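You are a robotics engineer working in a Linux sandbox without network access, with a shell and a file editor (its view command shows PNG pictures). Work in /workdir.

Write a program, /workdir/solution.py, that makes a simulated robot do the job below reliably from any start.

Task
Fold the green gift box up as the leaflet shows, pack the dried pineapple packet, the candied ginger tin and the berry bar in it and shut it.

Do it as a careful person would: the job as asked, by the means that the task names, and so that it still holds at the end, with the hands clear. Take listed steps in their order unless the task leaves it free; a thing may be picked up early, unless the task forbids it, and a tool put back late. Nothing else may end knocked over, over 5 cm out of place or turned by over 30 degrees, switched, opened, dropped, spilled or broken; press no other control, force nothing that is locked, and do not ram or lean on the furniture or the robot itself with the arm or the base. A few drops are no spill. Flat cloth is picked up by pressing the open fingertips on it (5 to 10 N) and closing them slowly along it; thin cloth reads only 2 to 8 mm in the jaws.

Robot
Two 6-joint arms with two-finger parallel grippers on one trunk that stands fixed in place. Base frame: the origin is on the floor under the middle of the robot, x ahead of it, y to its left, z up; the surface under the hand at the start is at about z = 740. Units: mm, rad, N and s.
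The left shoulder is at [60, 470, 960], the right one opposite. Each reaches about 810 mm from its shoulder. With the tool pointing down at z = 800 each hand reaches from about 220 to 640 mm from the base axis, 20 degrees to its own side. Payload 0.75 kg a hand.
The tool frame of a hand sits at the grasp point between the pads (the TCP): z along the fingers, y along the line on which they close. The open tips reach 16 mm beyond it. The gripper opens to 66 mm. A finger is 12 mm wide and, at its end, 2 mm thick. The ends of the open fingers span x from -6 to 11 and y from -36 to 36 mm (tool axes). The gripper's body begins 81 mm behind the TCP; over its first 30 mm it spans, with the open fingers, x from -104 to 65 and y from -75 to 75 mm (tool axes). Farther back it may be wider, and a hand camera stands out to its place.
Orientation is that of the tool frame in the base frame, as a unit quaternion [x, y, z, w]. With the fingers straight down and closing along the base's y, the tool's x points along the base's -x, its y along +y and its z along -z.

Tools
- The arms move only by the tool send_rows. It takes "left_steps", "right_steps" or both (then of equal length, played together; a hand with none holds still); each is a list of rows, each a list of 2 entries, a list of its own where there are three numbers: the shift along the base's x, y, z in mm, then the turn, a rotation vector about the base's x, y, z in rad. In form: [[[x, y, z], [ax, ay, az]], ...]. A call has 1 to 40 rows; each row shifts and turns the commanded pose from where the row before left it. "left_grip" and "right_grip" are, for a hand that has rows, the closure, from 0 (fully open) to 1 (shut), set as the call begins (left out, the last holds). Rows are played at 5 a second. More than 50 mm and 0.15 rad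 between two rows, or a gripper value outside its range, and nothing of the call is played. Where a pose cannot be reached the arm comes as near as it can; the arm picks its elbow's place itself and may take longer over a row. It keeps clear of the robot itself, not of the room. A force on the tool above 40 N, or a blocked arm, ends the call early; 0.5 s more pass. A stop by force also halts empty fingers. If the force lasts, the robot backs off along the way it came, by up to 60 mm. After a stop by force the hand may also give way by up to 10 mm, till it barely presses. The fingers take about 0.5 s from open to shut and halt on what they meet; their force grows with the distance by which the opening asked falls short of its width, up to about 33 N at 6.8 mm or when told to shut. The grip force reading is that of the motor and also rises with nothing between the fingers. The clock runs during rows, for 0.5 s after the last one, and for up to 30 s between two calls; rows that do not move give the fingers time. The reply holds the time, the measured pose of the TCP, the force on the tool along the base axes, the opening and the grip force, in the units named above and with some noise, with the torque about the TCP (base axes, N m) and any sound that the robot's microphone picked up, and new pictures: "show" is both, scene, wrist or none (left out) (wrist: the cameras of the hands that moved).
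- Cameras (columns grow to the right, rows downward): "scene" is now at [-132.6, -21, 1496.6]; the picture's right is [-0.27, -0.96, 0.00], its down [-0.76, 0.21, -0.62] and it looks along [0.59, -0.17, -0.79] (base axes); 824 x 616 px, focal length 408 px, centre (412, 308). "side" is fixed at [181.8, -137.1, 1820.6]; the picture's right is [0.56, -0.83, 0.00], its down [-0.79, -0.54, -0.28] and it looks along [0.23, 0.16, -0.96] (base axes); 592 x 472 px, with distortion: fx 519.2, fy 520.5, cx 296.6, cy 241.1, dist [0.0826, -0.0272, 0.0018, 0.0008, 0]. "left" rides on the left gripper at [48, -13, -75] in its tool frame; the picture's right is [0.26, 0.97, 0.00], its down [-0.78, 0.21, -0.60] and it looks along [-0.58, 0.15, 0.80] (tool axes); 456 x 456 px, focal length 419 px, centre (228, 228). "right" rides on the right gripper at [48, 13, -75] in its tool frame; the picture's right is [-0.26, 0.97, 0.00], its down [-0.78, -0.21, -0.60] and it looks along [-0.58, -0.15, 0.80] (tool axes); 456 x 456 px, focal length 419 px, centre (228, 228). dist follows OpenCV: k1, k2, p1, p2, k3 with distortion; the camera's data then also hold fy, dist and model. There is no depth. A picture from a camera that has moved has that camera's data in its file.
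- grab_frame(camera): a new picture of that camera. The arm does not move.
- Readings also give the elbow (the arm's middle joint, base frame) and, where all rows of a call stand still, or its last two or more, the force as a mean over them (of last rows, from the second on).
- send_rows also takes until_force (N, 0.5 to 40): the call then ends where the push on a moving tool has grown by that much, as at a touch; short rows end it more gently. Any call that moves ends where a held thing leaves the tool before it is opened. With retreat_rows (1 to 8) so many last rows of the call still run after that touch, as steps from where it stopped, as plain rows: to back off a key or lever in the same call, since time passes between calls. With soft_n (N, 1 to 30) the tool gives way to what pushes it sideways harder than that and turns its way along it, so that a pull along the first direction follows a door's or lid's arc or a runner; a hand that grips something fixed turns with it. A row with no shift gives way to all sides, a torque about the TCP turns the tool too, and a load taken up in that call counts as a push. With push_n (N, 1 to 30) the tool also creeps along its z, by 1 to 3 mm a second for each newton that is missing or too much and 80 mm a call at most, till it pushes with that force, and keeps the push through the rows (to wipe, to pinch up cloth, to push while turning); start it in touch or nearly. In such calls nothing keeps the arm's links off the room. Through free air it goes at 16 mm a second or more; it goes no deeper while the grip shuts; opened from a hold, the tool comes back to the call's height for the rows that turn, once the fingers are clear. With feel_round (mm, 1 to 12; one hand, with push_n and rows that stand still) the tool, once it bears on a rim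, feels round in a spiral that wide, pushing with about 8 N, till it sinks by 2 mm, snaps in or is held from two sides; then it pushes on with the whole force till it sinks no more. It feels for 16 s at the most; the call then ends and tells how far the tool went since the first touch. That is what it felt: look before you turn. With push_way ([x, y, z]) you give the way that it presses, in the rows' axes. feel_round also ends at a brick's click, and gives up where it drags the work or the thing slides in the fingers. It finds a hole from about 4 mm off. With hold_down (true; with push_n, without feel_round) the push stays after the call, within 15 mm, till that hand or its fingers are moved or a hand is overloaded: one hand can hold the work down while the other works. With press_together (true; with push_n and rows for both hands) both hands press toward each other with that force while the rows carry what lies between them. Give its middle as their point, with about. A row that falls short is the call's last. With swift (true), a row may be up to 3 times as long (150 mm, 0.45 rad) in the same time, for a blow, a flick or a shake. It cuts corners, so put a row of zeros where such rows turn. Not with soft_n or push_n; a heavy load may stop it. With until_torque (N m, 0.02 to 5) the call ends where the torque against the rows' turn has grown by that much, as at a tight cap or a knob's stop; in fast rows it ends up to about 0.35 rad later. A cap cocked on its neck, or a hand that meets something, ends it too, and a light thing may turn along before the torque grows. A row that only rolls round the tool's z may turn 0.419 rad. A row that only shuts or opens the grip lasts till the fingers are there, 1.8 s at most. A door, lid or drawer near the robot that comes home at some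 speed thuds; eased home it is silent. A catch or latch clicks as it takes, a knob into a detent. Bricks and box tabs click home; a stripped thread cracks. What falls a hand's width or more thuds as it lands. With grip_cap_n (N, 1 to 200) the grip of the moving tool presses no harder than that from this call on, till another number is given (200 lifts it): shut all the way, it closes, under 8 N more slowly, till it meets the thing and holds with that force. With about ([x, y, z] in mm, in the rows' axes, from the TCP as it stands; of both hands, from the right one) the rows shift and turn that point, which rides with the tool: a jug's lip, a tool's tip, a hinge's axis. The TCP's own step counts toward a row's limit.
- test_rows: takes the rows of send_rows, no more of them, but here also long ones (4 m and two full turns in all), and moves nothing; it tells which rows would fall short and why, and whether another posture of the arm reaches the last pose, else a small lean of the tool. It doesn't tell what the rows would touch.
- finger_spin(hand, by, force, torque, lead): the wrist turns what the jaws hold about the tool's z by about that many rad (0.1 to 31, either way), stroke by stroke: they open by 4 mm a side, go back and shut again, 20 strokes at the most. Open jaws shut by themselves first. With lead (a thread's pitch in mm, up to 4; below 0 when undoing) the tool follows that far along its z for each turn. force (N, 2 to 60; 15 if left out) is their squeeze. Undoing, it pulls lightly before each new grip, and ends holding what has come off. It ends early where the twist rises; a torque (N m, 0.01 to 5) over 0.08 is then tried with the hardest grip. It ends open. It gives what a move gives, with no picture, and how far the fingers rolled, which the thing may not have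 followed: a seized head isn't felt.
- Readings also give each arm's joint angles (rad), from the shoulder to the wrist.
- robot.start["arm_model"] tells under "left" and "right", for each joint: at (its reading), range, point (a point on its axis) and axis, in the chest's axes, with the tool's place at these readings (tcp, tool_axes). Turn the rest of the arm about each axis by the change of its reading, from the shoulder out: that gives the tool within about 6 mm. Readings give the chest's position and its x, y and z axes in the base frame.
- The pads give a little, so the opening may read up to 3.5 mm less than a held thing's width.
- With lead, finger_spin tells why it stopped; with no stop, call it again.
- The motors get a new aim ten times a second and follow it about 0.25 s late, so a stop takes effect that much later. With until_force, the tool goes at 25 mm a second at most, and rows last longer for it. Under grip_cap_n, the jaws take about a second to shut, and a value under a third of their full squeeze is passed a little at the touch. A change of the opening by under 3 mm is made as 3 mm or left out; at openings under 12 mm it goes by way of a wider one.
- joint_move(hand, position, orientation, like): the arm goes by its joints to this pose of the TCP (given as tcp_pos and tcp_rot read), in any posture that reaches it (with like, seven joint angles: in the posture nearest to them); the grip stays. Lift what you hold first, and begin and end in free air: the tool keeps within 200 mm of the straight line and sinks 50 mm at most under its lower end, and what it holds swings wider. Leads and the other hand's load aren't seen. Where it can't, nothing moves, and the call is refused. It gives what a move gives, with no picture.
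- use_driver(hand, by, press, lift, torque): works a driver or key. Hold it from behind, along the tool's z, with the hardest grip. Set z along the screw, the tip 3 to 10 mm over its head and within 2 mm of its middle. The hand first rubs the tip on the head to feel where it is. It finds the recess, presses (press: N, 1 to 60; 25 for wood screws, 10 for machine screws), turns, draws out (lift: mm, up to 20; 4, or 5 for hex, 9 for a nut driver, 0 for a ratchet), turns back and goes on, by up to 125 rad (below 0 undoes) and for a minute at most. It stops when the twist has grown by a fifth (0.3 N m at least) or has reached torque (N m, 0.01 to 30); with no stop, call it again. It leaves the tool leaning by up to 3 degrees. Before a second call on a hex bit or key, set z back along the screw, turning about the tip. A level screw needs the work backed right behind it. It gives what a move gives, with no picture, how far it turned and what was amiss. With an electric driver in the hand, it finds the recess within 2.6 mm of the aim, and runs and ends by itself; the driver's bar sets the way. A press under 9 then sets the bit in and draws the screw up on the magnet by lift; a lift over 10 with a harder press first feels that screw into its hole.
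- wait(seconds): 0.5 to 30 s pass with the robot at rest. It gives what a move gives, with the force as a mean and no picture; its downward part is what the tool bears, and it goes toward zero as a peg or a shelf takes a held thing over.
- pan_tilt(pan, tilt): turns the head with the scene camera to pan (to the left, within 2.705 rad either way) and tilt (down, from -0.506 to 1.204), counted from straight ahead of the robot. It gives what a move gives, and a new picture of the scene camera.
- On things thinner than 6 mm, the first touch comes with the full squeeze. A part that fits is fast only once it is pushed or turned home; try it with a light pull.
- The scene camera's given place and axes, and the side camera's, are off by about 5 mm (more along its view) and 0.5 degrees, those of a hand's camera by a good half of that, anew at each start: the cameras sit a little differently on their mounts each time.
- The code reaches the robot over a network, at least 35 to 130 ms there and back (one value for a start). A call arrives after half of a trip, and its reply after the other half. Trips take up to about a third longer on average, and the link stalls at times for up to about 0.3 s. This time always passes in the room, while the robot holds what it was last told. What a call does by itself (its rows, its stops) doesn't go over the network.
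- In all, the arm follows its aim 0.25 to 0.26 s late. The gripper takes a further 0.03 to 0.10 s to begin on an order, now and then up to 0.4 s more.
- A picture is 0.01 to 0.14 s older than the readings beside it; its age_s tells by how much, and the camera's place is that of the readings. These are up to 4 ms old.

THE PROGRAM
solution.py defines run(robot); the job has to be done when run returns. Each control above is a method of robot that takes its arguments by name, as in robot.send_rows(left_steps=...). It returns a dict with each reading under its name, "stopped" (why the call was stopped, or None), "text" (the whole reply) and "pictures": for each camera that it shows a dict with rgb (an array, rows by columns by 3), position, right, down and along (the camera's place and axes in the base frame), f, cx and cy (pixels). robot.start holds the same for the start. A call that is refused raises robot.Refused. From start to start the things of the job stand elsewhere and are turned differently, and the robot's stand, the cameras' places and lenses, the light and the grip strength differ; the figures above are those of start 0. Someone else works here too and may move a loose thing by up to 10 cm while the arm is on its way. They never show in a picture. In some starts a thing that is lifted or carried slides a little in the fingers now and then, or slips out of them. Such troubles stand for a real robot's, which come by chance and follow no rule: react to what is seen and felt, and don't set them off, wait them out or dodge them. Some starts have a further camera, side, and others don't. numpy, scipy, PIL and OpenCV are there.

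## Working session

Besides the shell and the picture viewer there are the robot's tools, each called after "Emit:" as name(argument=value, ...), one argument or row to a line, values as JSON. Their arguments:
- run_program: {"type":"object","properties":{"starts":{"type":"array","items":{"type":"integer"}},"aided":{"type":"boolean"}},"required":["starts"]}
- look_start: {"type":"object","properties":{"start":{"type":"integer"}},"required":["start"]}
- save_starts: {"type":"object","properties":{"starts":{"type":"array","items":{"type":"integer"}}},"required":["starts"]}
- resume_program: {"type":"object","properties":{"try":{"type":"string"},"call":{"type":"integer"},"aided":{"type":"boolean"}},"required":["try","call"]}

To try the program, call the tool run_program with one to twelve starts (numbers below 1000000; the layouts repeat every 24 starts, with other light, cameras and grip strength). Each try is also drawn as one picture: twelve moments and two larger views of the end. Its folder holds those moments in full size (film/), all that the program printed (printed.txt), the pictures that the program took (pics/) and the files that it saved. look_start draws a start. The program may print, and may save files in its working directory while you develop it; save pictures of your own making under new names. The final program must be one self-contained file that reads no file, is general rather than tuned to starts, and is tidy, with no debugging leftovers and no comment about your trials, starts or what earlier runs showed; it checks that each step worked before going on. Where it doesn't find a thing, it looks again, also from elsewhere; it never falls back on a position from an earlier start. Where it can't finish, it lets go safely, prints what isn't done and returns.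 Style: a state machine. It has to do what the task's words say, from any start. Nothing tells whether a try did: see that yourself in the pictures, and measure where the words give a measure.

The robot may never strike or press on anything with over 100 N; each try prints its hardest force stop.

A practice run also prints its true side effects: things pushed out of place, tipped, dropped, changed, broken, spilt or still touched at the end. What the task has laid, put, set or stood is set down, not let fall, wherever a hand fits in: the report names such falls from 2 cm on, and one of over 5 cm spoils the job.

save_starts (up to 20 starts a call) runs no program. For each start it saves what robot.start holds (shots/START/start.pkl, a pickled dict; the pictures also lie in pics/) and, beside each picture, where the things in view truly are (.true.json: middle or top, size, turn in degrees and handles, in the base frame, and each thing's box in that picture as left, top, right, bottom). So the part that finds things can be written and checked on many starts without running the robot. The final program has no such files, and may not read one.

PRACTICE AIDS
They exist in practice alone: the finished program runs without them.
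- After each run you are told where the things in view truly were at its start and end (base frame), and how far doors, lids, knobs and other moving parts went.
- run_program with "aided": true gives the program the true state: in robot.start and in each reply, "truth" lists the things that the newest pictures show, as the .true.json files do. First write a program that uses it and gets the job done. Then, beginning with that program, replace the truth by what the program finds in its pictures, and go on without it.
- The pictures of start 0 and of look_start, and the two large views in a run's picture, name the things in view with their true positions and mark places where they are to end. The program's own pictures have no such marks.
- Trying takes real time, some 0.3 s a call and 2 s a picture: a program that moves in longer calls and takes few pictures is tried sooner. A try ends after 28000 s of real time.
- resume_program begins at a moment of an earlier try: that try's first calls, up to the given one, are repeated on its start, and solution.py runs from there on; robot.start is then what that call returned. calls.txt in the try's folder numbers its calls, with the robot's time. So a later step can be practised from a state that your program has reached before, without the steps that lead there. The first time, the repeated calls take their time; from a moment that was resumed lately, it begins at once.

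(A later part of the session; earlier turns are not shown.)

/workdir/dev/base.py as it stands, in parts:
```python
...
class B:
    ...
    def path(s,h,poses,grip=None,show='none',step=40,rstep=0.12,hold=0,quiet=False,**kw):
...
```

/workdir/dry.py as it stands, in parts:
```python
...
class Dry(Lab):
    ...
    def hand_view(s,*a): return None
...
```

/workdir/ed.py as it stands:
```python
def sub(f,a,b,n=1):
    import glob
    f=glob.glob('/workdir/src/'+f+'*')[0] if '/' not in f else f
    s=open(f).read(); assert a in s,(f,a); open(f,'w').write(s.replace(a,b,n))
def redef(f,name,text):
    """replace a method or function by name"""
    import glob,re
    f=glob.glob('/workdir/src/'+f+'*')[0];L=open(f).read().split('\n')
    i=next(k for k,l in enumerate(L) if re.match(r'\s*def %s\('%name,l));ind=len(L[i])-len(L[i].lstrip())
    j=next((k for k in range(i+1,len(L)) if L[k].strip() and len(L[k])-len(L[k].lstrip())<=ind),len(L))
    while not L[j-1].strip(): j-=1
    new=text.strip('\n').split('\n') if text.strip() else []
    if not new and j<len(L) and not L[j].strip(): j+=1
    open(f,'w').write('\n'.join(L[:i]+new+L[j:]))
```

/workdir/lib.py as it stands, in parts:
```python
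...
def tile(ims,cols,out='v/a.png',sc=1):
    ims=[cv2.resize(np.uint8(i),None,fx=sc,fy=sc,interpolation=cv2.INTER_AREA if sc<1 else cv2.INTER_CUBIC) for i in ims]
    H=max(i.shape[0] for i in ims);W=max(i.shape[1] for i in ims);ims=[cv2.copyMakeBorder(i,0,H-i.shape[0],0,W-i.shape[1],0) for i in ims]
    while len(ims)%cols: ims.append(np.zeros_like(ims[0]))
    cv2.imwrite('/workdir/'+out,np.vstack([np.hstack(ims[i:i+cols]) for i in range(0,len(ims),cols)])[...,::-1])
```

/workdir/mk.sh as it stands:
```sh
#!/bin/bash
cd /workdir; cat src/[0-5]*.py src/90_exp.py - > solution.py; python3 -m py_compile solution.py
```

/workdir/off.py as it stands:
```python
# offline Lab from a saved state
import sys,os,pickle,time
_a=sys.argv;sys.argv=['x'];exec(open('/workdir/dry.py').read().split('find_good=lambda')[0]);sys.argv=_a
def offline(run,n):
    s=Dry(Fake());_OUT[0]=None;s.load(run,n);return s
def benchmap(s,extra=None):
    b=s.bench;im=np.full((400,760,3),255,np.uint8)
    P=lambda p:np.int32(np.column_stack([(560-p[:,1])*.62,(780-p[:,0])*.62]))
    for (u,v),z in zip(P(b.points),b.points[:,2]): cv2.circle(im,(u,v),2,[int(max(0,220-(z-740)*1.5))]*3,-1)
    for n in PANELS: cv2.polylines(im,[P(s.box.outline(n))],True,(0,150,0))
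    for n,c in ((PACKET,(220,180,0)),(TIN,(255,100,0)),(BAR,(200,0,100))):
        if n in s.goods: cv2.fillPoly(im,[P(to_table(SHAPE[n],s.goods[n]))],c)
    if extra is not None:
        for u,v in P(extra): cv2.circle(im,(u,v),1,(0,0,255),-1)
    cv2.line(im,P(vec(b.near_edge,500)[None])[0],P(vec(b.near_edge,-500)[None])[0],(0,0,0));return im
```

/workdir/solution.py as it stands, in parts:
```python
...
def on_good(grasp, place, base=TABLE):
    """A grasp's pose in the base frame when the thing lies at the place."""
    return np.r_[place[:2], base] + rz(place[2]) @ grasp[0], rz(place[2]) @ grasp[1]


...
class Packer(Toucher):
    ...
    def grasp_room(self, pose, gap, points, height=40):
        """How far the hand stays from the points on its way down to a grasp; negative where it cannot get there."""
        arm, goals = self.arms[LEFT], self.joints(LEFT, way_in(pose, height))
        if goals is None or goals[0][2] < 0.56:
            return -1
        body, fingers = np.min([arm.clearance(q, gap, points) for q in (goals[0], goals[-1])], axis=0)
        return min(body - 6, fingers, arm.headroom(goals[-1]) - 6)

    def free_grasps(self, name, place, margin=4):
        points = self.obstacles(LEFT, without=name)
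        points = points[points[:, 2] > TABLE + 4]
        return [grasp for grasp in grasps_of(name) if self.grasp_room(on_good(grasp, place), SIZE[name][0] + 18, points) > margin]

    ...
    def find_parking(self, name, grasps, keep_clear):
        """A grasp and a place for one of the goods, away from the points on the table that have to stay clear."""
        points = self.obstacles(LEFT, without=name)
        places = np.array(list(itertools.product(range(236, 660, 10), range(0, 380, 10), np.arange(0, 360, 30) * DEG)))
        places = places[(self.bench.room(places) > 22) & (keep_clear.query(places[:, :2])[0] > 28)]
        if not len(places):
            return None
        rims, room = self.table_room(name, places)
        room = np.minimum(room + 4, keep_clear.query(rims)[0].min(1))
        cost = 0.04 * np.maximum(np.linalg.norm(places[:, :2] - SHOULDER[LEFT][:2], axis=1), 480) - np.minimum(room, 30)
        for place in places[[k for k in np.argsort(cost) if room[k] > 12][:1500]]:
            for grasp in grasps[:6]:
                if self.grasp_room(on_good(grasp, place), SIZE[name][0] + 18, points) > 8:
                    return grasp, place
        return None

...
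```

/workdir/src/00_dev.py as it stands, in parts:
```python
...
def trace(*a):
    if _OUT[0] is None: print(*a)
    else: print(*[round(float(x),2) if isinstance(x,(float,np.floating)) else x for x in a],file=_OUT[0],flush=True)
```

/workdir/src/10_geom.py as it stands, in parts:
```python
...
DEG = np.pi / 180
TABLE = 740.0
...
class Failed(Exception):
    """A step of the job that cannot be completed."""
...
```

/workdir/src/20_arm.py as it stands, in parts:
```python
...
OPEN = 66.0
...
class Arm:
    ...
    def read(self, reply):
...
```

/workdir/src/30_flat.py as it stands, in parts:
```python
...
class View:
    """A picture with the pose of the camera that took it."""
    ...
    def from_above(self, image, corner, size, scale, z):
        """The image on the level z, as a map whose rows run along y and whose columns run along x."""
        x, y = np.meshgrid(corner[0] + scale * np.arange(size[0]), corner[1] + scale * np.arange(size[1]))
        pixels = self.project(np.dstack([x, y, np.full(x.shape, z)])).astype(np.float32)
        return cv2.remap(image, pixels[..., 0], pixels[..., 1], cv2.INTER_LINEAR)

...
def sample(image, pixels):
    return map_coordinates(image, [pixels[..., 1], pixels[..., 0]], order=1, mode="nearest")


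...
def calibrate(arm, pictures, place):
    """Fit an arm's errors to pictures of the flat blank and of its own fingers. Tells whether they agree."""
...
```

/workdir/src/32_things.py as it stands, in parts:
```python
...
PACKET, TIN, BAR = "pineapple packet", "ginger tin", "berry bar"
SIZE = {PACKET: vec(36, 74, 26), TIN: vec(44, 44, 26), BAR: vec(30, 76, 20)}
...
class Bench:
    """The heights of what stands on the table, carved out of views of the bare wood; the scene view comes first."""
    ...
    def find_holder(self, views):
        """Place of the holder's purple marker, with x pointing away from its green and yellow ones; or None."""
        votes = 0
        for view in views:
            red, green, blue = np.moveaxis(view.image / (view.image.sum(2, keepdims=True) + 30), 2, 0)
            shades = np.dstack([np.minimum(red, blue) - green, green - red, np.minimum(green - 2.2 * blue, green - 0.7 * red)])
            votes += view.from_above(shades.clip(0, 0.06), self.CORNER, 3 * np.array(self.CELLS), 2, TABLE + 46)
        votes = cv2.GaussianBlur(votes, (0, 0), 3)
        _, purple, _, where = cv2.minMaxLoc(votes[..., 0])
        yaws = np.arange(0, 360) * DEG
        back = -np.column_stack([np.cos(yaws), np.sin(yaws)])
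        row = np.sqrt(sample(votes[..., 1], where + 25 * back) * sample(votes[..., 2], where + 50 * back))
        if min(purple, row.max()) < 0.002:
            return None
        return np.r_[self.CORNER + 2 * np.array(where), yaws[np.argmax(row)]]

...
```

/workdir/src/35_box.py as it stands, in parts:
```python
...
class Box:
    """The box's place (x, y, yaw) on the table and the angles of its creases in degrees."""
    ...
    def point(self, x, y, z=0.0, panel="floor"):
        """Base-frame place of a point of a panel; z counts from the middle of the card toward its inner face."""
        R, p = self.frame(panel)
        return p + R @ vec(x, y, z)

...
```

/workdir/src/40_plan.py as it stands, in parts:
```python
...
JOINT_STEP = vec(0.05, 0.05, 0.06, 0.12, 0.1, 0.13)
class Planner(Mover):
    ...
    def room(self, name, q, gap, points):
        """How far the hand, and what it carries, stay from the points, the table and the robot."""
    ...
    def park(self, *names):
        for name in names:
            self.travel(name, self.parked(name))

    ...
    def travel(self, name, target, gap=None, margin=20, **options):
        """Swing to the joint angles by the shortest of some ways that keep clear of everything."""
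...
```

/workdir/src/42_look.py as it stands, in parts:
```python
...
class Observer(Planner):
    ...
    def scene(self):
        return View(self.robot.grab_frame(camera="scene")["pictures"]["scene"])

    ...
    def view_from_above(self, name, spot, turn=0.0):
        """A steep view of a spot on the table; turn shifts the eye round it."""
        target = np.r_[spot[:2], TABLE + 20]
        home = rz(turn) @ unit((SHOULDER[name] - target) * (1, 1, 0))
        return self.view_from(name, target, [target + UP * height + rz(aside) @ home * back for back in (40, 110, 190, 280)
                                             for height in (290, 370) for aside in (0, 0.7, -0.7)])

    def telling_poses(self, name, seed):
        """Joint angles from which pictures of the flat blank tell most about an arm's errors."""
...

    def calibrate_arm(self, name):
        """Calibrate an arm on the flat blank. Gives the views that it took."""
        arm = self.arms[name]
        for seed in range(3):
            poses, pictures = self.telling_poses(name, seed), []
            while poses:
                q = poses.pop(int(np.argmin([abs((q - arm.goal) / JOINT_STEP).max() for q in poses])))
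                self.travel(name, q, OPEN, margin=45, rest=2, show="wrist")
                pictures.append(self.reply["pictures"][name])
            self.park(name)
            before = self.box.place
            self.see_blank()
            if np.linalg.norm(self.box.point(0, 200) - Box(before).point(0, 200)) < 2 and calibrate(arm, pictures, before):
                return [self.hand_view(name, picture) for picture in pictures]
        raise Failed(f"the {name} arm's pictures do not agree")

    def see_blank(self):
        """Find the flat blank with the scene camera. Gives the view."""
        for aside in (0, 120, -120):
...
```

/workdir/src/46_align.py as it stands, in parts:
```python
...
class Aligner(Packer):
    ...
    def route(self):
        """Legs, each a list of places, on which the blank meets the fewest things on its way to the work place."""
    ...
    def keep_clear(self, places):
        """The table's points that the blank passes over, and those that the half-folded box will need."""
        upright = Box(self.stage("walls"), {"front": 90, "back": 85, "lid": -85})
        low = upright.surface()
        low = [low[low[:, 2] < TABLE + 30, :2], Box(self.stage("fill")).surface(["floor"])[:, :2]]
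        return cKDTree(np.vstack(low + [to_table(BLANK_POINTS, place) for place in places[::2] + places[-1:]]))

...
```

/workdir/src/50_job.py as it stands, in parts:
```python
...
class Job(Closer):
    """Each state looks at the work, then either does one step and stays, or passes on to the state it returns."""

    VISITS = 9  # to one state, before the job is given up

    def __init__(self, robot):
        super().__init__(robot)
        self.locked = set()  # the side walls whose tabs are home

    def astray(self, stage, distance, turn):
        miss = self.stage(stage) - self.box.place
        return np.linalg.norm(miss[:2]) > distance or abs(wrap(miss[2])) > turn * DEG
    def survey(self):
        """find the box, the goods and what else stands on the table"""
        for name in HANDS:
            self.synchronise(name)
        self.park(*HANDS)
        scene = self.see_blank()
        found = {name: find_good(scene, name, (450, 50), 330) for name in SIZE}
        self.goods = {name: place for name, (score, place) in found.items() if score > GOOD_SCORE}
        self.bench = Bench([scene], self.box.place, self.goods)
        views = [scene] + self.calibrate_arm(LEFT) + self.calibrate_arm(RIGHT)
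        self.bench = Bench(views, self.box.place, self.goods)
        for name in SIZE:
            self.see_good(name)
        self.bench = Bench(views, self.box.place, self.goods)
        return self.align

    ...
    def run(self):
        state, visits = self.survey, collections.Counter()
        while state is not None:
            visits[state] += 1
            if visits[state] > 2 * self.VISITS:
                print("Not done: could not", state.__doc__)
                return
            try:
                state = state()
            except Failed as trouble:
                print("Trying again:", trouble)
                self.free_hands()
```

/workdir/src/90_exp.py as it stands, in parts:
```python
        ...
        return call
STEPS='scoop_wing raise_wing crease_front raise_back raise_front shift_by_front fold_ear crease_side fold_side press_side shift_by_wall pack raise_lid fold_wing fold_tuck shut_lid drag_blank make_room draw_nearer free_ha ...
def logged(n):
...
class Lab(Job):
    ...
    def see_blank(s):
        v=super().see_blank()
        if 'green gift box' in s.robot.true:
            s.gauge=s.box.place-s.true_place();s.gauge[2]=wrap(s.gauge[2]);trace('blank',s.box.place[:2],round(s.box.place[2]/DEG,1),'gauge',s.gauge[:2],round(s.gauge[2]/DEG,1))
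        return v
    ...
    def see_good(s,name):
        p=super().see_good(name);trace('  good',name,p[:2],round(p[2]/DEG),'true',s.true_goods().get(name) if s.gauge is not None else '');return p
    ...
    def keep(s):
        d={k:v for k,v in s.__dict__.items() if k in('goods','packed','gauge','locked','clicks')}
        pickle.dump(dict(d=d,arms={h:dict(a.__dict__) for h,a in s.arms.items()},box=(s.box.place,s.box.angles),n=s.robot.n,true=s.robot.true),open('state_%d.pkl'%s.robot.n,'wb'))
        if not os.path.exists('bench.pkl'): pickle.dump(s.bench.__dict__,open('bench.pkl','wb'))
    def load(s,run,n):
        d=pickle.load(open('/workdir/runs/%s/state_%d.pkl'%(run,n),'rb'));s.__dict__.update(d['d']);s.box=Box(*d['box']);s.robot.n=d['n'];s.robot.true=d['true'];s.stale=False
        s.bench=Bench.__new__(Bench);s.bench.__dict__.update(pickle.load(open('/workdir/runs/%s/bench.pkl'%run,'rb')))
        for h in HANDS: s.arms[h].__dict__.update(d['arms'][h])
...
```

View /workdir/v/a.png

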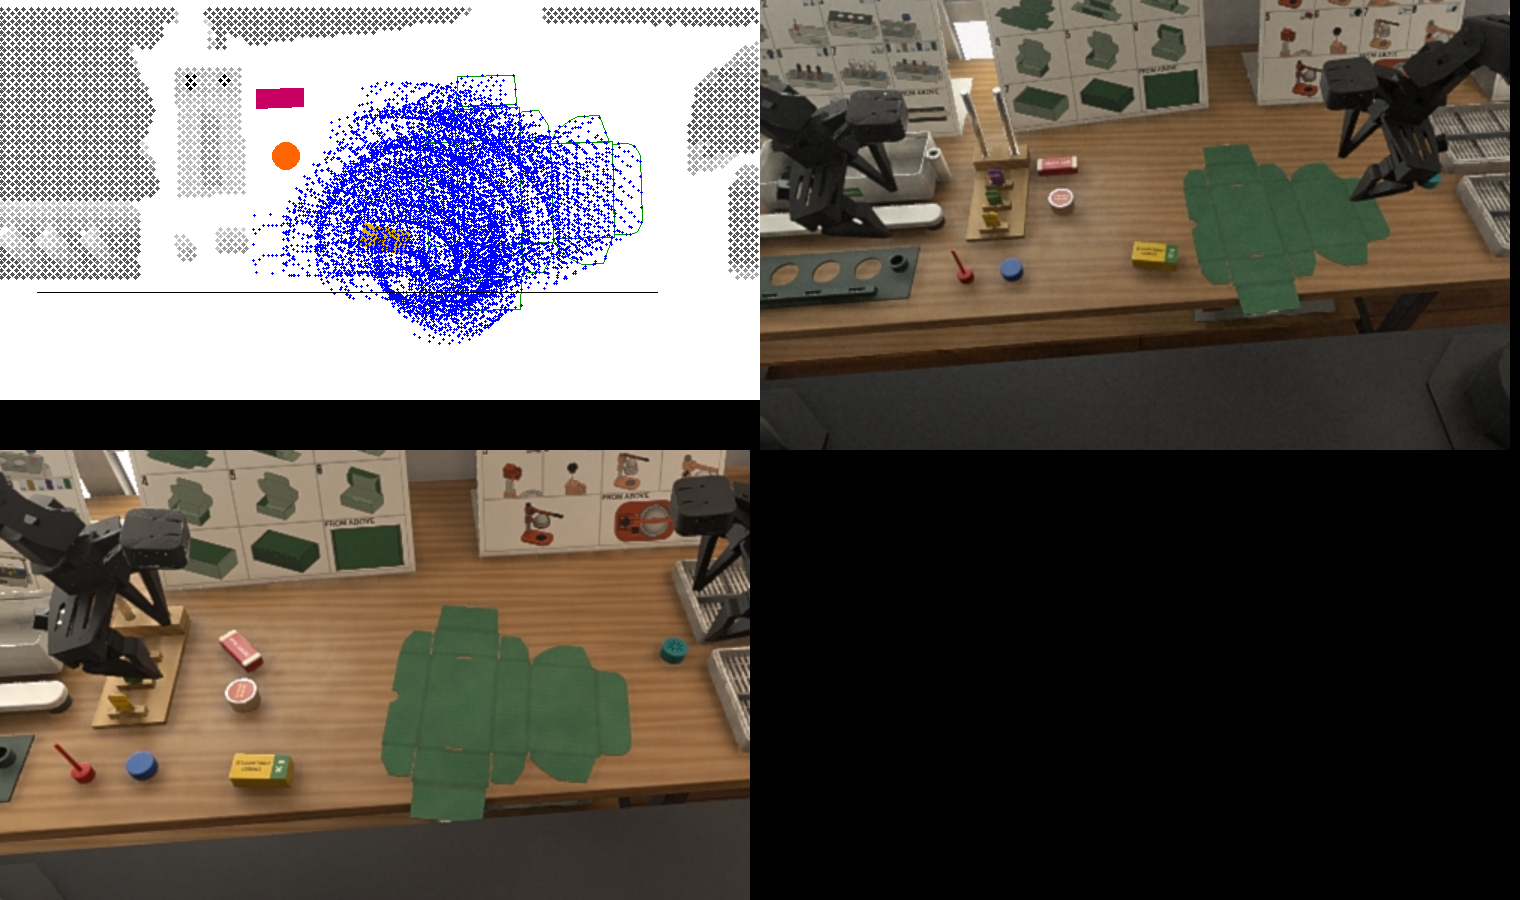

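```bash
cd /workdir; cat runs/076_start9/pics/007_left.json | head -c 600; echo; cat >> off.py <<'E'
import json
def load_pic(path):
    d=json.load(open(path[:-4]+'.json'));d['rgb']=cv2.imread(path)[...,::-1].copy();return d
def survey_views(run):
    n=min(int(f.split('_')[-1][:-4]) for f in glob.glob('/workdir/runs/%s/state_*'%run));s=offline(run,n);V=[]
    for f in sorted(glob.glob('/workdir/runs/%s/pics/*.png'%run)):
        k,c=os.path.basename(f)[:-4].split('_')
        if 0<int(k)<=n and c!='side':
            p=load_pic(f)
            if c=='scene':
                if not V: V.append(View(p))
            elif sum(v.cam==c for v in V[1:])<8: V.append(s.hand_view(c,p));V[-1].cam=c
    return s,V
E
cat > /tmp/t.py <<'E'
exec(open('/workdir/off.py').read())
ims=[]
for run in ('076_start9','076_start22','076_start2','076_start12'):
    s,views=survey_views(run);b=s.bench;votes=0
    for view in views:
        red, green, blue = np.moveaxis(view.image / (view.image.sum(2, keepdims=True) + 30), 2, 0)
        shades = np.dstack([np.minimum(red, blue) - green, green - red, np.minimum(green - 2.2 * blue, green - 0.7 * red)])
        votes += view.from_above(shades.clip(0, 0.06), b.CORNER, 3 * np.array(b.CELLS), 2, TABLE + 46)
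    votes = cv2.GaussianBlur(votes, (0, 0), 3)
    print(run,len(views),b.holder,votes.max((0,1)))
    ims.append(np.clip(np.sqrt(votes/0.1)*255,0,255)[380:].transpose(1,0,2)[::-1,::-1])
tile(ims,4,sc=1.5)
E
python3 /tmp/t.py
```

```text
{"position": [329.8, 353.2, 1056.6], "right": [0.8552, 0.3755, -0.3573], "down": [0.5043, -0.4433, 0.741], "along": [0.1198, -0.8139, -0.5685], "f": 419.0, "cx": 228.0, "cy": 228.0, "age_s": 0.043}Traceback (most recent call last):
  File "/tmp/t.py", line 4, in <module>
    s,views=survey_views(run);b=s.bench;votes=0
            ~~~~~~~~~~~~^^^^^
  File "<string>", line 27, in survey_views
AttributeError: 'NoneType' object has no attribute 'cam' and no __dict__ for setting new attributes
```

View /workdir/v/a.png

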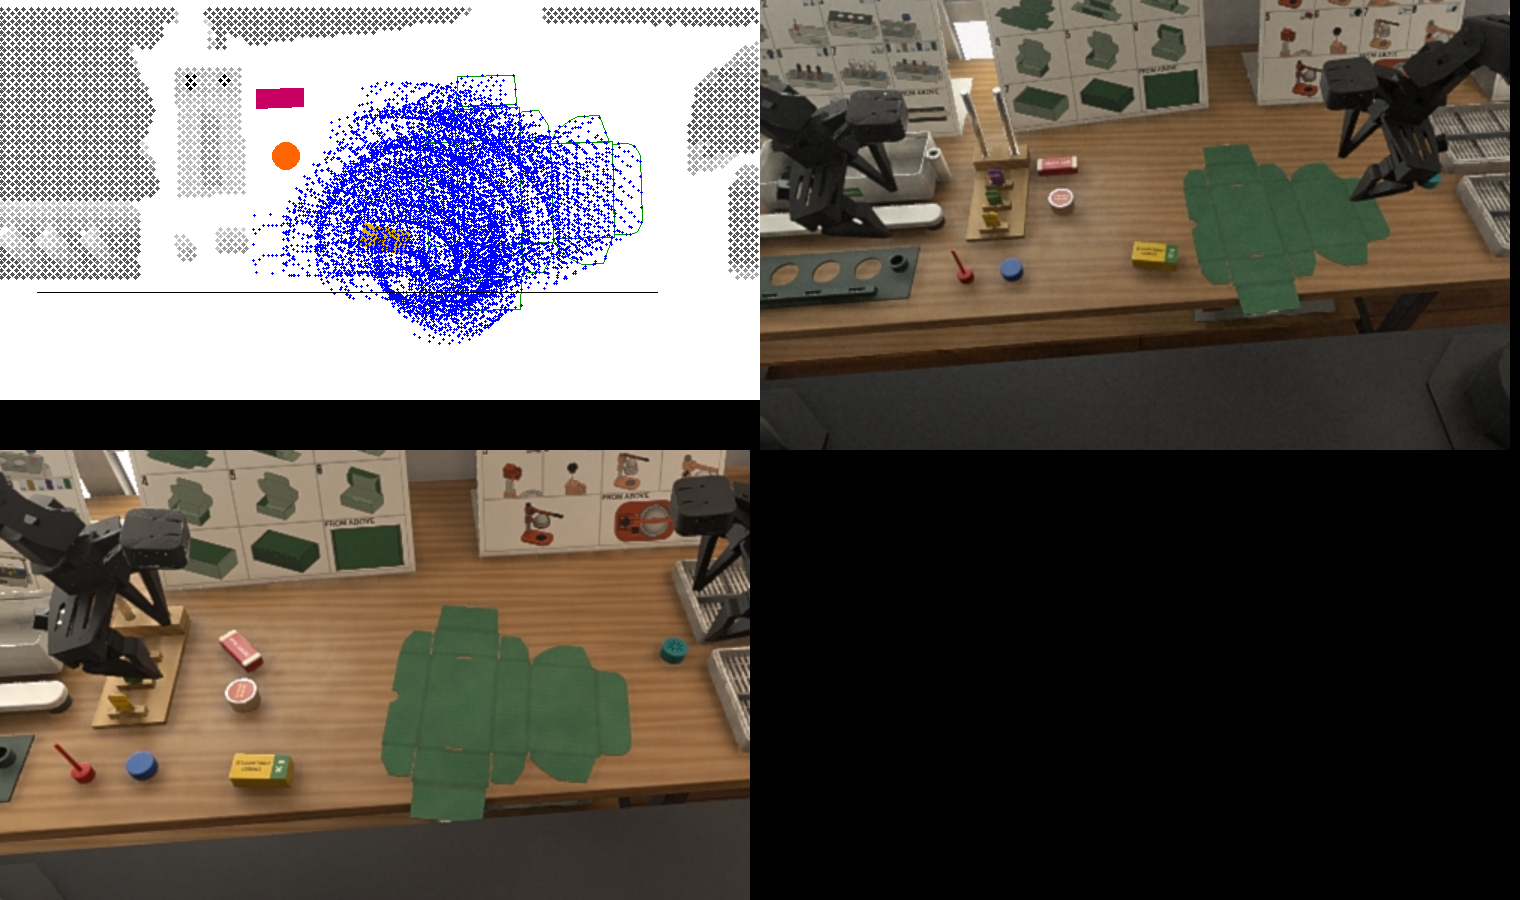

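```bash
cd /workdir; sed -i 's/V.append(s.hand_view(c,p))/V.append(View(p,s.arms[c].camera(p)))/' off.py; python3 /tmp/t.py
```

```text
076_start9 14 [338.   318.     1.19] [0.   0.78 0.03]
076_start22 14 [582.   222.     0.03] [0.04 0.81 0.16]
076_start2 14 [470.   448.     0.23] [0.03 0.83 0.04]
076_start12 13 [480. 390.   0.] [0.04 0.78 0.1 ]
```

View /workdir/v/a.png

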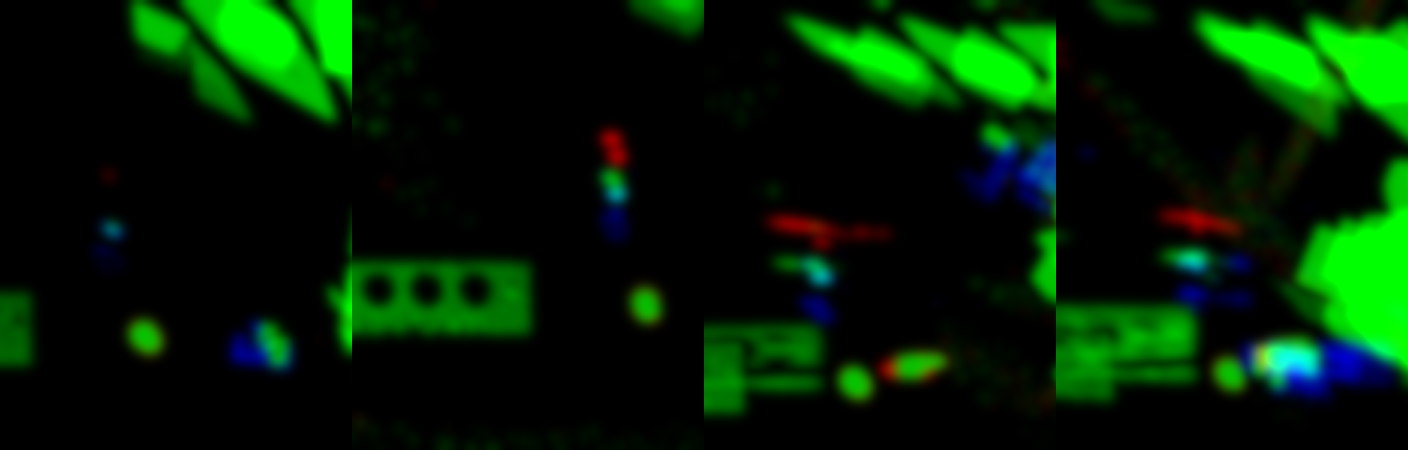

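```bash
cd /workdir; cat > /tmp/e.py <<'E'
exec(open('/workdir/ed.py').read())
sub('32','''        votes = cv2.GaussianBlur(votes, (0, 0), 3)
        _, purple, _, where = cv2.minMaxLoc(votes[..., 0])
        yaws = np.arange(0, 360) * DEG
        back = -np.column_stack([np.cos(yaws), np.sin(yaws)])
        row = np.sqrt(sample(votes[..., 1], where + 25 * back) * sample(votes[..., 2], where + 50 * back))
        if min(purple, row.max()) < 0.002:
            return None
        return np.r_[self.CORNER + 2 * np.array(where), yaws[np.argmax(row)]]
''','''        purple, green, yellow = np.moveaxis(cv2.GaussianBlur(votes, (0, 0), 3), 2, 0)
        v, u = np.unravel_index(np.argsort(purple, axis=None)[-1500:], purple.shape)
        spots, yaws = np.column_stack([u, v])[:, None], np.arange(0, 360, 2) * DEG
        back = -np.column_stack([np.cos(yaws), np.sin(yaws)])
        row = sample(purple, spots) ** 2 * sample(green, spots + 25 * back).clip(0, 0.12) * sample(yellow, spots + 50 * back)
        spot, yaw = np.unravel_index(np.argmax(row), row.shape)
        return np.r_[self.CORNER + 2 * spots[spot, 0], yaws[yaw]] if row.max() ** 0.25 > 0.006 else None
''')
redef('42','calibrate_arm','''
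    def calibrate_arm(self, name):
        """Calibrate an arm on the flat blank. Gives the views that were taken meanwhile."""
        arm = self.arms[name]
        for seed in range(3):
            poses, pictures, scenes = self.telling_poses(name, seed), [], []
            while poses:
                q = poses.pop(int(np.argmin([abs((q - arm.goal) / JOINT_STEP).max() for q in poses])))
                self.travel(name, q, OPEN, margin=45, rest=2, show="wrist")
                pictures.append(self.reply["pictures"][name])
                scenes += [self.scene()] if len(poses) in (1, 4) else []
            self.park(name)
            before = self.box.place
            self.see_blank()
            if np.linalg.norm(self.box.point(0, 200) - Box(before).point(0, 200)) < 2 and calibrate(arm, pictures, before):
                return scenes + [self.hand_view(name, picture) for picture in pictures]
        raise Failed(f"the {name} arm's pictures do not agree")
''')
sub('50','''        for name in SIZE:
            self.see_good(name)
''','''        views += [self.view_from_above(LEFT, spot) for spot in ((340, 330), (480, 330), (400, 170))]
        self.bench = Bench(views, self.box.place, self.goods)
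        for name in SIZE:
            self.see_good(name)
''')
sub('44','''        for place in places[[k for k in np.argsort(cost) if room[k] > 12][:1500]]:
            for grasp in grasps[:6]:
                if self.grasp_room(on_good(grasp, place), SIZE[name][0] + 18, points) > 8:
                    return grasp, place
''','''        for spare in (12, 5):
            for place in places[[k for k in np.argsort(cost) if room[k] > spare][:1000]]:
                for grasp in grasps[:6]:
                    if self.grasp_room(on_good(grasp, place), SIZE[name][0] + 18, points) > 0.7 * spare:
                        return grasp, place
''')
sub('44','keep_clear.query(places[:, :2])[0] > 28','keep_clear.query(places[:, :2])[0] > 24')
sub('90','''        if not os.path.exists('bench.pkl'): pickle.dump(s.bench.__dict__,open('bench.pkl','wb'))''','''        if not os.path.exists('bench.pkl'): pickle.dump(s.bench.__dict__,open('bench.pkl','wb'));trace('holder',s.bench.holder,'true',[t['centre'] for n,t in s.robot.true.items() if 'basil' in n])''')
E
python3 /tmp/e.py; cat > /tmp/t.py <<'E'
exec(open('/workdir/off.py').read())
for run in ('076_start9','076_start22','076_start2','076_start12'):
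    s,views=survey_views(run);print(run,s.bench.find_holder(views),s.bench.find_holder(views[:1]))
s,views=survey_views('076_start22');places=[p for l in s.route() for p in l];t=time.time()
print(s.find_parking(PACKET,s.free_grasps(PACKET,s.goods[PACKET]),s.keep_clear(places)),time.time()-t)
E
python3 /tmp/t.py
```

```text
076_start9 None None
076_start22 [580.   222.     0.03] [580.   222.     0.03]
076_start2 [464.   426.     0.07] [448. 412.   0.]
076_start12 [292.   292.     1.61] [470.   380.     6.21]
((array([ 0.,  0., 16.]), array([[ 0.  ,  1.  ,  0.  ],
       [ 0.98, -0.  ,  0.21],
       [ 0.21,  0.  , -0.98]])), array([426., 290.,   0.])) 1.010444164276123
```

```bash
cd /workdir; for t in 0.02 0.04 0.06; do sed -i -E "s/np.dstack\(\[np.minimum\(red, blue\) - green[ 0-9.-]*,/np.dstack([np.minimum(red, blue) - green - $t,/" src/32_things.py; echo $t; python3 /tmp/t.py | head -4; done 2>&1 | grep -v Broken
```

```text
0.02
076_start9 None None
076_start22 [582.   222.     0.03] [582.   222.     0.03]
076_start2 [466.   434.     0.14] [448.   414.     0.03]
076_start12 [294.   294.     1.57] [468.   380.     6.21]
0.04
076_start9 None None
076_start22 [582.   222.     0.03] [582.   222.     0.03]
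076_start2 [466.   436.     0.17] None
076_start12 [298.   294.     1.54] None
0.06
076_start9 None None
076_start22 [582.   222.     0.03] [582.   222.     0.03]
076_start2 [466.   440.     0.21] None
076_start12 [298.   294.     1.54] None
```

```bash
cd /workdir; sed -i -E "s/np.dstack\(\[np.minimum\(red, blue\) - green[ 0-9.-]*,/np.dstack([np.minimum(red, blue) - green - 0.01,/" src/32_things.py; cat > /tmp/e.py <<'E'
exec(open('/workdir/ed.py').read())
sub('32','''            votes += view.from_above(shades.clip(0, 0.06), self.CORNER, 3 * np.array(self.CELLS), 2, TABLE + 46)
''','''            steep = np.linalg.norm(self.cells - view.at[:2], axis=2) < 1.3 * (view.at[2] - TABLE)
            votes += (view.from_above(shades.clip(0, 0.06), self.CORNER, 3 * np.array(self.CELLS), 2, TABLE + 46)
                      * np.kron(steep, np.ones((3, 3)))[..., None])
''')
E
python3 /tmp/e.py; python3 /tmp/t.py 2>&1| head -4; python3 - <<'E'
exec(open('/workdir/ed.py').read())
sub('50','''            if visits[state] > 2 * self.VISITS:''','''            if visits[state] > self.VISITS:''')
sub('50','VISITS = 9 ','VISITS = 20 ')
E
./mk.sh <<'E'
def exp(s):
    s.max_fails=5;s.run()
E
```

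```text
076_start9 None None
076_start22 [580.   222.     0.03] [580.   222.     0.03]
076_start2 [448. 412.   0.] [448. 412.   0.]
076_start12 [472.   380.     6.18] [468.   380.     6.21]
```

Emit:
run_program(
  starts=[9,22,16,5],
  aided=true,
)

```text
start 9: the program ran to its end; ended at 1324 s after 614 calls; force stops 6, the hardest at 47 N; side effects: giftbox left back ear is still touched; giftbox right inner is still touched; picture: runs/078_start9/film.png
truly, at the start (base frame, mm): green gift box middle [409.0, -41.0, 741.0], turned 170.0 degrees; dried pineapple packet middle [307.0, 228.0, 753.0], turned -5.0 degrees; green gift box inside top [408.0, -45.0, 742.0], turned 170.0 degrees; candied ginger tin middle [433.0, 268.0, 753.0], turned -8.0 degrees; berry bar middle [522.0, 284.0, 750.0], turned -50.0 degrees; lamp post middle [581.0, 398.0, 835.0], turned -90.0 degrees; green gift box right outer wall middle [299.0, -23.0, 741.0], turned to -0.0 degrees (shut 90.0, open 0.0); green gift box right front ear middle [317.0, 49.0, 741.0], turned to -0.0 degrees (shut 90.0, open 0.0); green gift box right wall top middle [272.0, -18.0, 741.0], turned to -0.0 degrees (shut 90.0, open 0.0); green gift box front wall middle [421.0, 33.0, 741.0], turned to 0.0 degrees (shut 90.0, open 0.0); chard marker middle [415.0, 425.0, 775.0], turned -90.0 degrees; green gift box right back ear middle [293.0, -97.0, 741.0], turned to 0.0 degrees (shut 90.0, open 0.0); kale marker middle [465.0, 425.0, 775.0], turned -90.0 degrees; green gift box right inner wall middle [246.0, -14.0, 741.0], turned to -0.0 degrees (shut 90.0, open 0.0); green gift box back wall middle [396.0, -116.0, 741.0], turned to -0.0 degrees (shut 90.0, open 0.0);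 lamp post middle [581.0, 452.0, 835.0], turned -90.0 degrees
truly, at the end (base frame, mm): green gift box middle [402.0, -18.0, 741.0], turned -82.0 degrees; dried pineapple packet middle [307.0, 228.0, 753.0], turned -5.0 degrees; green gift box inside top [406.0, -17.0, 742.0], turned -82.0 degrees; candied ginger tin middle [433.0, 268.0, 753.0], turned -8.0 degrees; berry bar middle [522.0, 284.0, 750.0], turned -50.0 degrees; green gift box left back ear middle [418.0, 70.0, 764.0], turned to 86.1 degrees (shut 90.0, open 0.0); green gift box right inner wall middle [413.0, -93.0, 790.0], turned to 68.2 degrees (shut 90.0, open 0.0); green gift box right wall top middle [416.0, -118.0, 790.0], turned to 47.4 degrees (shut 90.0, open 0.0); green gift box right front ear middle [384.0, -106.0, 766.0], turned to 87.2 degrees (shut 90.0, open 0.0); green gift box right outer wall middle [415.0, -111.0, 765.0], turned to 71.2 degrees (shut 90.0, open 0.0); green gift box left outer wall middle [386.0, 92.0, 741.0], turned to 0.0 degrees (shut 90.0, open 0.0); green gift box left front ear middle [360.0, 61.0, 766.0], turned to 88.2 degrees (shut 90.0, open 0.0); green gift box right back ear middle [448.0, -78.0, 764.0], turned to 142.8 degrees (shut 90.0, open 0.0); green gift box left wall top middle [383.0, 119.0, 741.0], turned to 0.0 degrees (shut 90.0, open 0.0); green gift box left lid wing middle [488.0, 91.0, 799.0], turned to -0.6 degrees (shut 90.0, open 0.0); green gift box front wall middle [350.0, -25.0, 766.0], turned to 86.3 degrees (shut 90.0, open 0.0)
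truly, parts that move: green gift box right outer wall turns from 90 (shut) to 0 (open) degrees: -0 at the start, -0.8 to 90.4 on the way, 71.2 at the end; green gift box right front ear turns from 90 (shut) to 0 (open) degrees: -0 at the start, -15 to 151.8 on the way, 87.2 at the end; green gift box right wall top turns from 90 (shut) to 0 (open) degrees: -0 at the start, -0.6 to 69.3 on the way, 47.4 at the end; green gift box front wall turns from 90 (shut) to 0 (open) degrees: 0 at the start, 0 to 148.3 on the way, 86.3 at the end; green gift box right back ear turns from 90 (shut) to 0 (open) degrees: 0 at the start, -14.6 to 152.9 on the way, 142.8 at the end; green gift box right inner wall turns from 90 (shut) to 0 (open) degrees: -0 at the start, -0 to 112.4 on the way, 68.2 at the end; green gift box back wall turns from 90 (shut) to 0 (open) degrees: -0 at the start, -3.4 to 144.8 on the way, 82.6 at the end; green gift box right lid wing turns from 90 (shut) to 0 (open) degrees: 0 at the start, 0 to 126.2 on the way, 53.6 at the end
Trying again: a move fell short: stopped in row 4 (right hand): the force on the tool passed its limit at 42 N (the readings are from after the stop); the commanded pose is now the measured one
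Trying again: a move fell short: stopped in row 4 (right hand): the force on the tool passed its limit at 47 N (the readings are from after the stop); the commanded pose is now the measured one
Trying again: a move fell short: stopped in row 4 (right hand): the force on the tool passed its limit at 44 N (the readings are from after the stop); the commanded pose is now the measured one
Trying again: a move fell short: stopped in row 4 (right hand): the force on the tool passed its limit at 42 N (the readings are from after the stop); the commanded pose is now the measured one
Trying again: a move fell short: stopped in row 4 (right hand): the force on the tool passed its limit at 47 N (the readings are from after the stop); the commanded pose is now the measured one

start 22: the program ran to its end; ended at 1054 s after 428 calls; force stops 0; side effects: garden float tipped; garden float was pushed out of place; picture: runs/078_start22/film.png
truly, at the start (base frame, mm): green gift box middle [460.0, -219.0, 741.0], turned -178.0 degrees; dried pineapple packet middle [384.0, -49.0, 753.0], turned -11.0 degrees; green gift box inside top [461.0, -223.0, 742.0], turned -178.0 degrees; candied ginger tin middle [518.0, 109.0, 753.0], turned -97.0 degrees; berry bar middle [612.0, 119.0, 750.0], turned -179.0 degrees; green gift box back wall middle [463.0, -295.0, 741.0], turned to -0.0 degrees (shut 90.0, open 0.0); filler cap middle [380.0, 190.0, 749.0], turned -90.0 degrees; green gift box lid middle [466.0, -369.0, 741.0], turned to -0.0 degrees (shut 90.0, open 0.0); green gift box right back ear middle [358.0, -297.0, 741.0], turned to 0.0 degrees (shut 90.0, open 0.0); green gift box right lid wing middle [370.0, -374.0, 741.0], turned to 0.0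 degrees (shut 90.0, open 0.0); chard marker middle [465.0, 225.0, 775.0], turned -90.0 degrees; green gift box left back ear middle [568.0, -289.0, 741.0], turned to 0.0 degrees (shut 90.0, open 0.0); green gift box left lid wing middle [561.0, -368.0, 741.0], turned to 0.0 degrees (shut 90.0, open 0.0); green gift box tuck flap middle [468.0, -441.0, 741.0], turned to -0.0 degrees (shut 90.0, open 0.0); green gift box right outer wall middle [350.0, -222.0, 741.0], turned to -0.0 degrees (shut 90.0, open 0.0); level float middle [375.0, 265.0, 781.0], turned -90.0 degrees
truly, at the end (base frame, mm): green gift box middle [387.0, -25.0, 741.0], turned -95.0 degrees; dried pineapple packet middle [343.0, 311.0, 753.0], turned 92.0 degrees; green gift box inside top [391.0, -26.0, 742.0], turned -95.0 degrees; candied ginger tin middle [518.0, 109.0, 753.0], turned -97.0 degrees; berry bar middle [612.0, 119.0, 750.0], turned -179.0 degrees; green gift box right inner wall middle [374.0, -183.0, 773.0], turned to 0.8 degrees (shut 90.0, open 0.0); filler cap middle [380.0, 190.0, 749.0], turned -90.0 degrees; chard marker middle [465.0, 225.0, 775.0], turned -90.0 degrees; green gift box right wall top middle [376.0, -159.0, 762.0], turned to 1.0 degrees (shut 90.0, open 0.0); level float middle [415.0, 337.0, 752.0], turned 33.0 degrees; green gift box right front ear middle [351.0, -107.0, 765.0], turned to 87.7 degrees (shut 90.0, open 0.0); green gift box right outer wall middle [378.0, -134.0, 751.0], turned to 23.0 degrees (shut 90.0, open 0.0); green gift box left inner wall middle [401.0, 139.0, 742.0], turned to 0.4 degrees (shut 90.0, open 0.0); green gift box right back ear middle [418.0, -112.0, 770.0], turned to 89.5 degrees (shut 90.0, open 0.0); kale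 marker middle [515.0, 225.0, 775.0], turned -90.0 degrees; green gift box left wall top middle [399.0, 112.0, 741.0], turned to -0.2 degrees (shut 90.0, open 0.0)
truly, parts that move: green gift box back wall turns from 90 (shut) to 0 (open) degrees: -0 at the start, -3.4 to 142.9 on the way, 71.1 at the end; green gift box lid turns from 90 (shut) to 0 (open) degrees: -0 at the start, -82.7 to 11.2 on the way, -82.6 at the end; green gift box right back ear turns from 90 (shut) to 0 (open) degrees: 0 at the start, -10.7 to 153.8 on the way, 89.5 at the end; green gift box right lid wing turns from 90 (shut) to 0 (open) degrees: 0 at the start, 0 to 132.5 on the way, 53 at the end; green gift box left back ear turns from 90 (shut) to 0 (open) degrees: 0 at the start, -10.7 to 151 on the way, 88.3 at the end; green gift box left lid wing turns from 90 (shut) to 0 (open) degrees: 0 at the start, -0.8 to 0.5 on the way, -0.7 at the end; green gift box tuck flap turns from 90 (shut) to 0 (open) degrees: -0 at the start, -0 to 0.5 on the way, 0.3 at the end; green gift box right outer wall turns from 90 (shut) to 0 (open) degrees: -0 at the start, -2.5 to 47.9 on the way, 23 at the end
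Trying again: the left hand does not reach [445.  47. 804.]
Trying again: the left hand does not reach [445.  47. 804.]
Trying again: the left hand does not reach [445.  47. 804.]
Trying again: the left hand does not reach [445.  47. 804.]
Trying again: the left hand does not reach [445.  47. 804.]

start 16: the program ran to its end; ended at 597 s after 204 calls; force stops 0; side effects: none; picture: runs/078_start16/film.png
truly, at the start (base frame, mm): green gift box middle [403.0, -293.0, 741.0], turned -156.0 degrees; dried pineapple packet middle [581.0, -33.0, 753.0], turned 158.0 degrees; green gift box inside top [405.0, -297.0, 742.0], turned -156.0 degrees; candied ginger tin middle [366.0, -77.0, 753.0], turned 151.0 degrees; berry bar middle [503.0, 96.0, 750.0], turned 172.0 degrees; filler cap middle [330.0, 190.0, 749.0], turned -90.0 degrees; chard marker middle [415.0, 225.0, 775.0], turned -90.0 degrees; green gift box right outer wall middle [302.0, -339.0, 741.0], turned to -0.0 degrees (shut 90.0, open 0.0); kale marker middle [465.0, 225.0, 775.0], turned -90.0 degrees; green gift box front wall middle [372.0, -224.0, 741.0], turned to 0.0 degrees (shut 90.0, open 0.0); green gift box right front ear middle [277.0, -269.0, 741.0], turned to -0.0 degrees (shut 90.0, open 0.0); green gift box back wall middle [434.0, -363.0, 741.0], turned to -0.0 degrees (shut 90.0, open 0.0); green gift box right wall top middle [277.0, -350.0, 741.0], turned to -0.0 degrees (shut 90.0, open 0.0); green gift box right back ear middle [337.0, -404.0, 741.0], turned to 0.0 degrees (shut 90.0, open 0.0); green gift box right inner wall middle [253.0, -361.0, 741.0], turned to -0.0 degrees (shut 90.0, open 0.0); lamp post middle [581.0, 198.0, 835.0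], turned -90.0 degrees
truly, at the end (base frame, mm): green gift box middle [328.0, -148.0, 741.0], turned -100.0 degrees; dried pineapple packet middle [461.0, 57.0, 758.0], turned 40.0 degrees; green gift box inside top [331.0, -148.0, 742.0], turned -100.0 degrees; candied ginger tin middle [284.0, 77.0, 753.0], turned 126.0 degrees; berry bar middle [503.0, 104.0, 750.0], turned 169.0 degrees; level float middle [325.0, 265.0, 781.0], turned -90.0 degrees; chard marker middle [415.0, 225.0, 775.0], turned -90.0 degrees; filler cap middle [330.0, 190.0, 749.0], turned -90.0 degrees; green gift box right inner wall middle [299.0, -310.0, 741.0], turned to -0.0 degrees (shut 90.0, open 0.0); green gift box right wall top middle [304.0, -284.0, 741.0], turned to -0.0 degrees (shut 90.0, open 0.0); green gift box right outer wall middle [309.0, -257.0, 741.0], turned to 0.0 degrees (shut 90.0, open 0.0); green gift box right front ear middle [236.0, -239.0, 741.0], turned to 0.2 degrees (shut 90.0, open 0.0); green gift box right back ear middle [383.0, -264.0, 741.0], turned to 0.3 degrees (shut 90.0, open 0.0); kale marker middle [465.0, 225.0, 775.0], turned -90.0 degrees; green gift box right lid wing middle [462.0, -268.0, 741.0], turned to 0.2 degrees (shut 90.0, open 0.0); basil marker middle [515.0, 225.0, 775.0], turned -90.0 degrees
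truly, parts that move: green gift box right outer wall turns from 90 (shut) to 0 (open) degrees: -0 at the start, -0 to 0.1 on the way, 0 at the end; green gift box front wall turns from 90 (shut) to 0 (open) degrees: 0 at the start, 0 to 0.3 on the way, 0.3 at the end; green gift box right front ear turns from 90 (shut) to 0 (open) degrees: -0 at the start, -0 to 0.2 on the way, 0.2 at the end; green gift box back wall turns from 90 (shut) to 0 (open) degrees: -0 at the start, -0.1 to 0.1 on the way, 0 at the end; green gift box right wall top turns from 90 (shut) to 0 (open) degrees: -0 at the start, -0 to -0 on the way, -0 at the end; green gift box right back ear turns from 90 (shut) to 0 (open) degrees: 0 at the start, 0 to 0.3 on the way, 0.3 at the end; green gift box right inner wall turns from 90 (shut) to 0 (open) degrees: -0 at the start, -0 to -0 on the way, -0 at the end; green gift box left front ear turns from 90 (shut) to 0 (open) degrees: -0 at the start, -0 to 0.2 on the way, 0.2 at the end
Trying again: the ginger tin is not in the jaws
Trying again: the pineapple packet is not in the jaws
Not done: could not None

start 5: the program ran to its end; ended at 1616 s after 733 calls; force stops 0; side effects: none; picture: runs/078_start5/film.png
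truly, at the start (base frame, mm): green gift box middle [361.0, -3.0, 741.0], turned -119.0 degrees; dried pineapple packet middle [524.0, 235.0, 753.0], turned -118.0 degrees; green gift box inside top [364.0, -5.0, 742.0], turned -119.0 degrees; candied ginger tin middle [405.0, 254.0, 753.0], turned -177.0 degrees; berry bar middle [605.0, 304.0, 750.0], turned 3.0 degrees; lamp post middle [531.0, 402.0, 835.0], turned -90.0 degrees; lamp post middle [531.0, 348.0, 835.0], turned -90.0 degrees; green gift box right outer wall middle [307.0, -100.0, 741.0], turned to -0.0 degrees (shut 90.0, open 0.0); green gift box back wall middle [427.0, -40.0, 741.0], turned to -0.0 degrees (shut 90.0, open 0.0); green gift box front wall middle [294.0, 33.0, 741.0], turned to 0.0 degrees (shut 90.0, open 0.0); green gift box right back ear middle [375.0, -131.0, 741.0], turned to 0.0 degrees (shut 90.0, open 0.0); green gift box right wall top middle [294.0, -124.0, 741.0], turned to -0.0 degrees (shut 90.0, open 0.0); green gift box right front ear middle [245.0, -60.0, 741.0], turned to -0.0 degrees (shut 90.0, open 0.0); green gift box right inner wall middle [281.0, -148.0, 741.0], turned to -0.0 degrees (shut 90.0, open 0.0); green gift box left outer wall middle [414.0, 94.0, 741.0], turned to -0.0 degrees (shut 90.0, open 0.0); green gift box lid middle [493.0, -76.0, 741.0], turned to -0.0 degrees (shut 90.0, open 0.0)
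truly, at the end (base frame, mm): green gift box middle [364.0, 37.0, 741.0], turned -89.0 degrees; dried pineapple packet middle [367.0, 80.0, 755.0], turned -89.0 degrees; green gift box inside top [368.0, 37.0, 742.0], turned -89.0 degrees; candied ginger tin middle [366.0, -12.0, 755.0], turned 93.0 degrees; berry bar middle [365.0, 37.0, 752.0], turned 90.0 degrees; chard marker middle [365.0, 375.0, 775.0], turned -90.0 degrees; filler cap middle [280.0, 340.0, 749.0], turned -90.0 degrees; green gift box left wall top middle [363.0, 121.0, 791.0], turned to 90.2 degrees (shut 90.0, open 0.0); kale marker middle [415.0, 375.0, 775.0], turned -90.0 degrees; green gift box left front ear middle [333.0, 120.0, 765.0], turned to 89.4 degrees (shut 90.0, open 0.0); green gift box left outer wall middle [363.0, 123.0, 766.0], turned to 89.5 degrees (shut 90.0, open 0.0); green gift box left lid wing middle [362.0, 115.0, 771.0], turned to 88.8 degrees (shut 90.0, open 0.0); green gift box left inner wall middle [363.0, 118.0, 767.0], turned to 89.0 degrees (shut 90.0, open 0.0); level float middle [275.0, 415.0, 781.0], turned -90.0 degrees; lamp post middle [531.0, 348.0, 835.0], turned -90.0 degrees; green gift box left back ear middle [391.0, 121.0, 764.0], turned to 89.4 degrees (shut 90.0, open 0.0)
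truly, parts that move: green gift box right outer wall turns from 90 (shut) to 0 (open) degrees: -0 at the start, -1.4 to 90.3 on the way, 89.5 at the end; green gift box back wall turns from 90 (shut) to 0 (open) degrees: -0 at the start, -3.1 to 144.6 on the way, 90.9 at the end; green gift box front wall turns from 90 (shut) to 0 (open) degrees: 0 at the start, 0 to 149.4 on the way, 89.4 at the end; green gift box right back ear turns from 90 (shut) to 0 (open) degrees: 0 at the start, -14.2 to 152.2 on the way, 89.4 at the end; green gift box right wall top turns from 90 (shut) to 0 (open) degrees: -0 at the start, -0.5 to 97 on the way, 96.5 at the end; green gift box right front ear turns from 90 (shut) to 0 (open) degrees: -0 at the start, -18.7 to 151.8 on the way, 89.4 at the end; green gift box right inner wall turns from 90 (shut) to 0 (open) degrees: -0 at the start, -0 to 106.5 on the way, 82.7 at the end; green gift box left outer wall turns from 90 (shut) to 0 (open) degrees: -0 at the start, -2.9 to 90.5 on the way, 89.5 at the end
```

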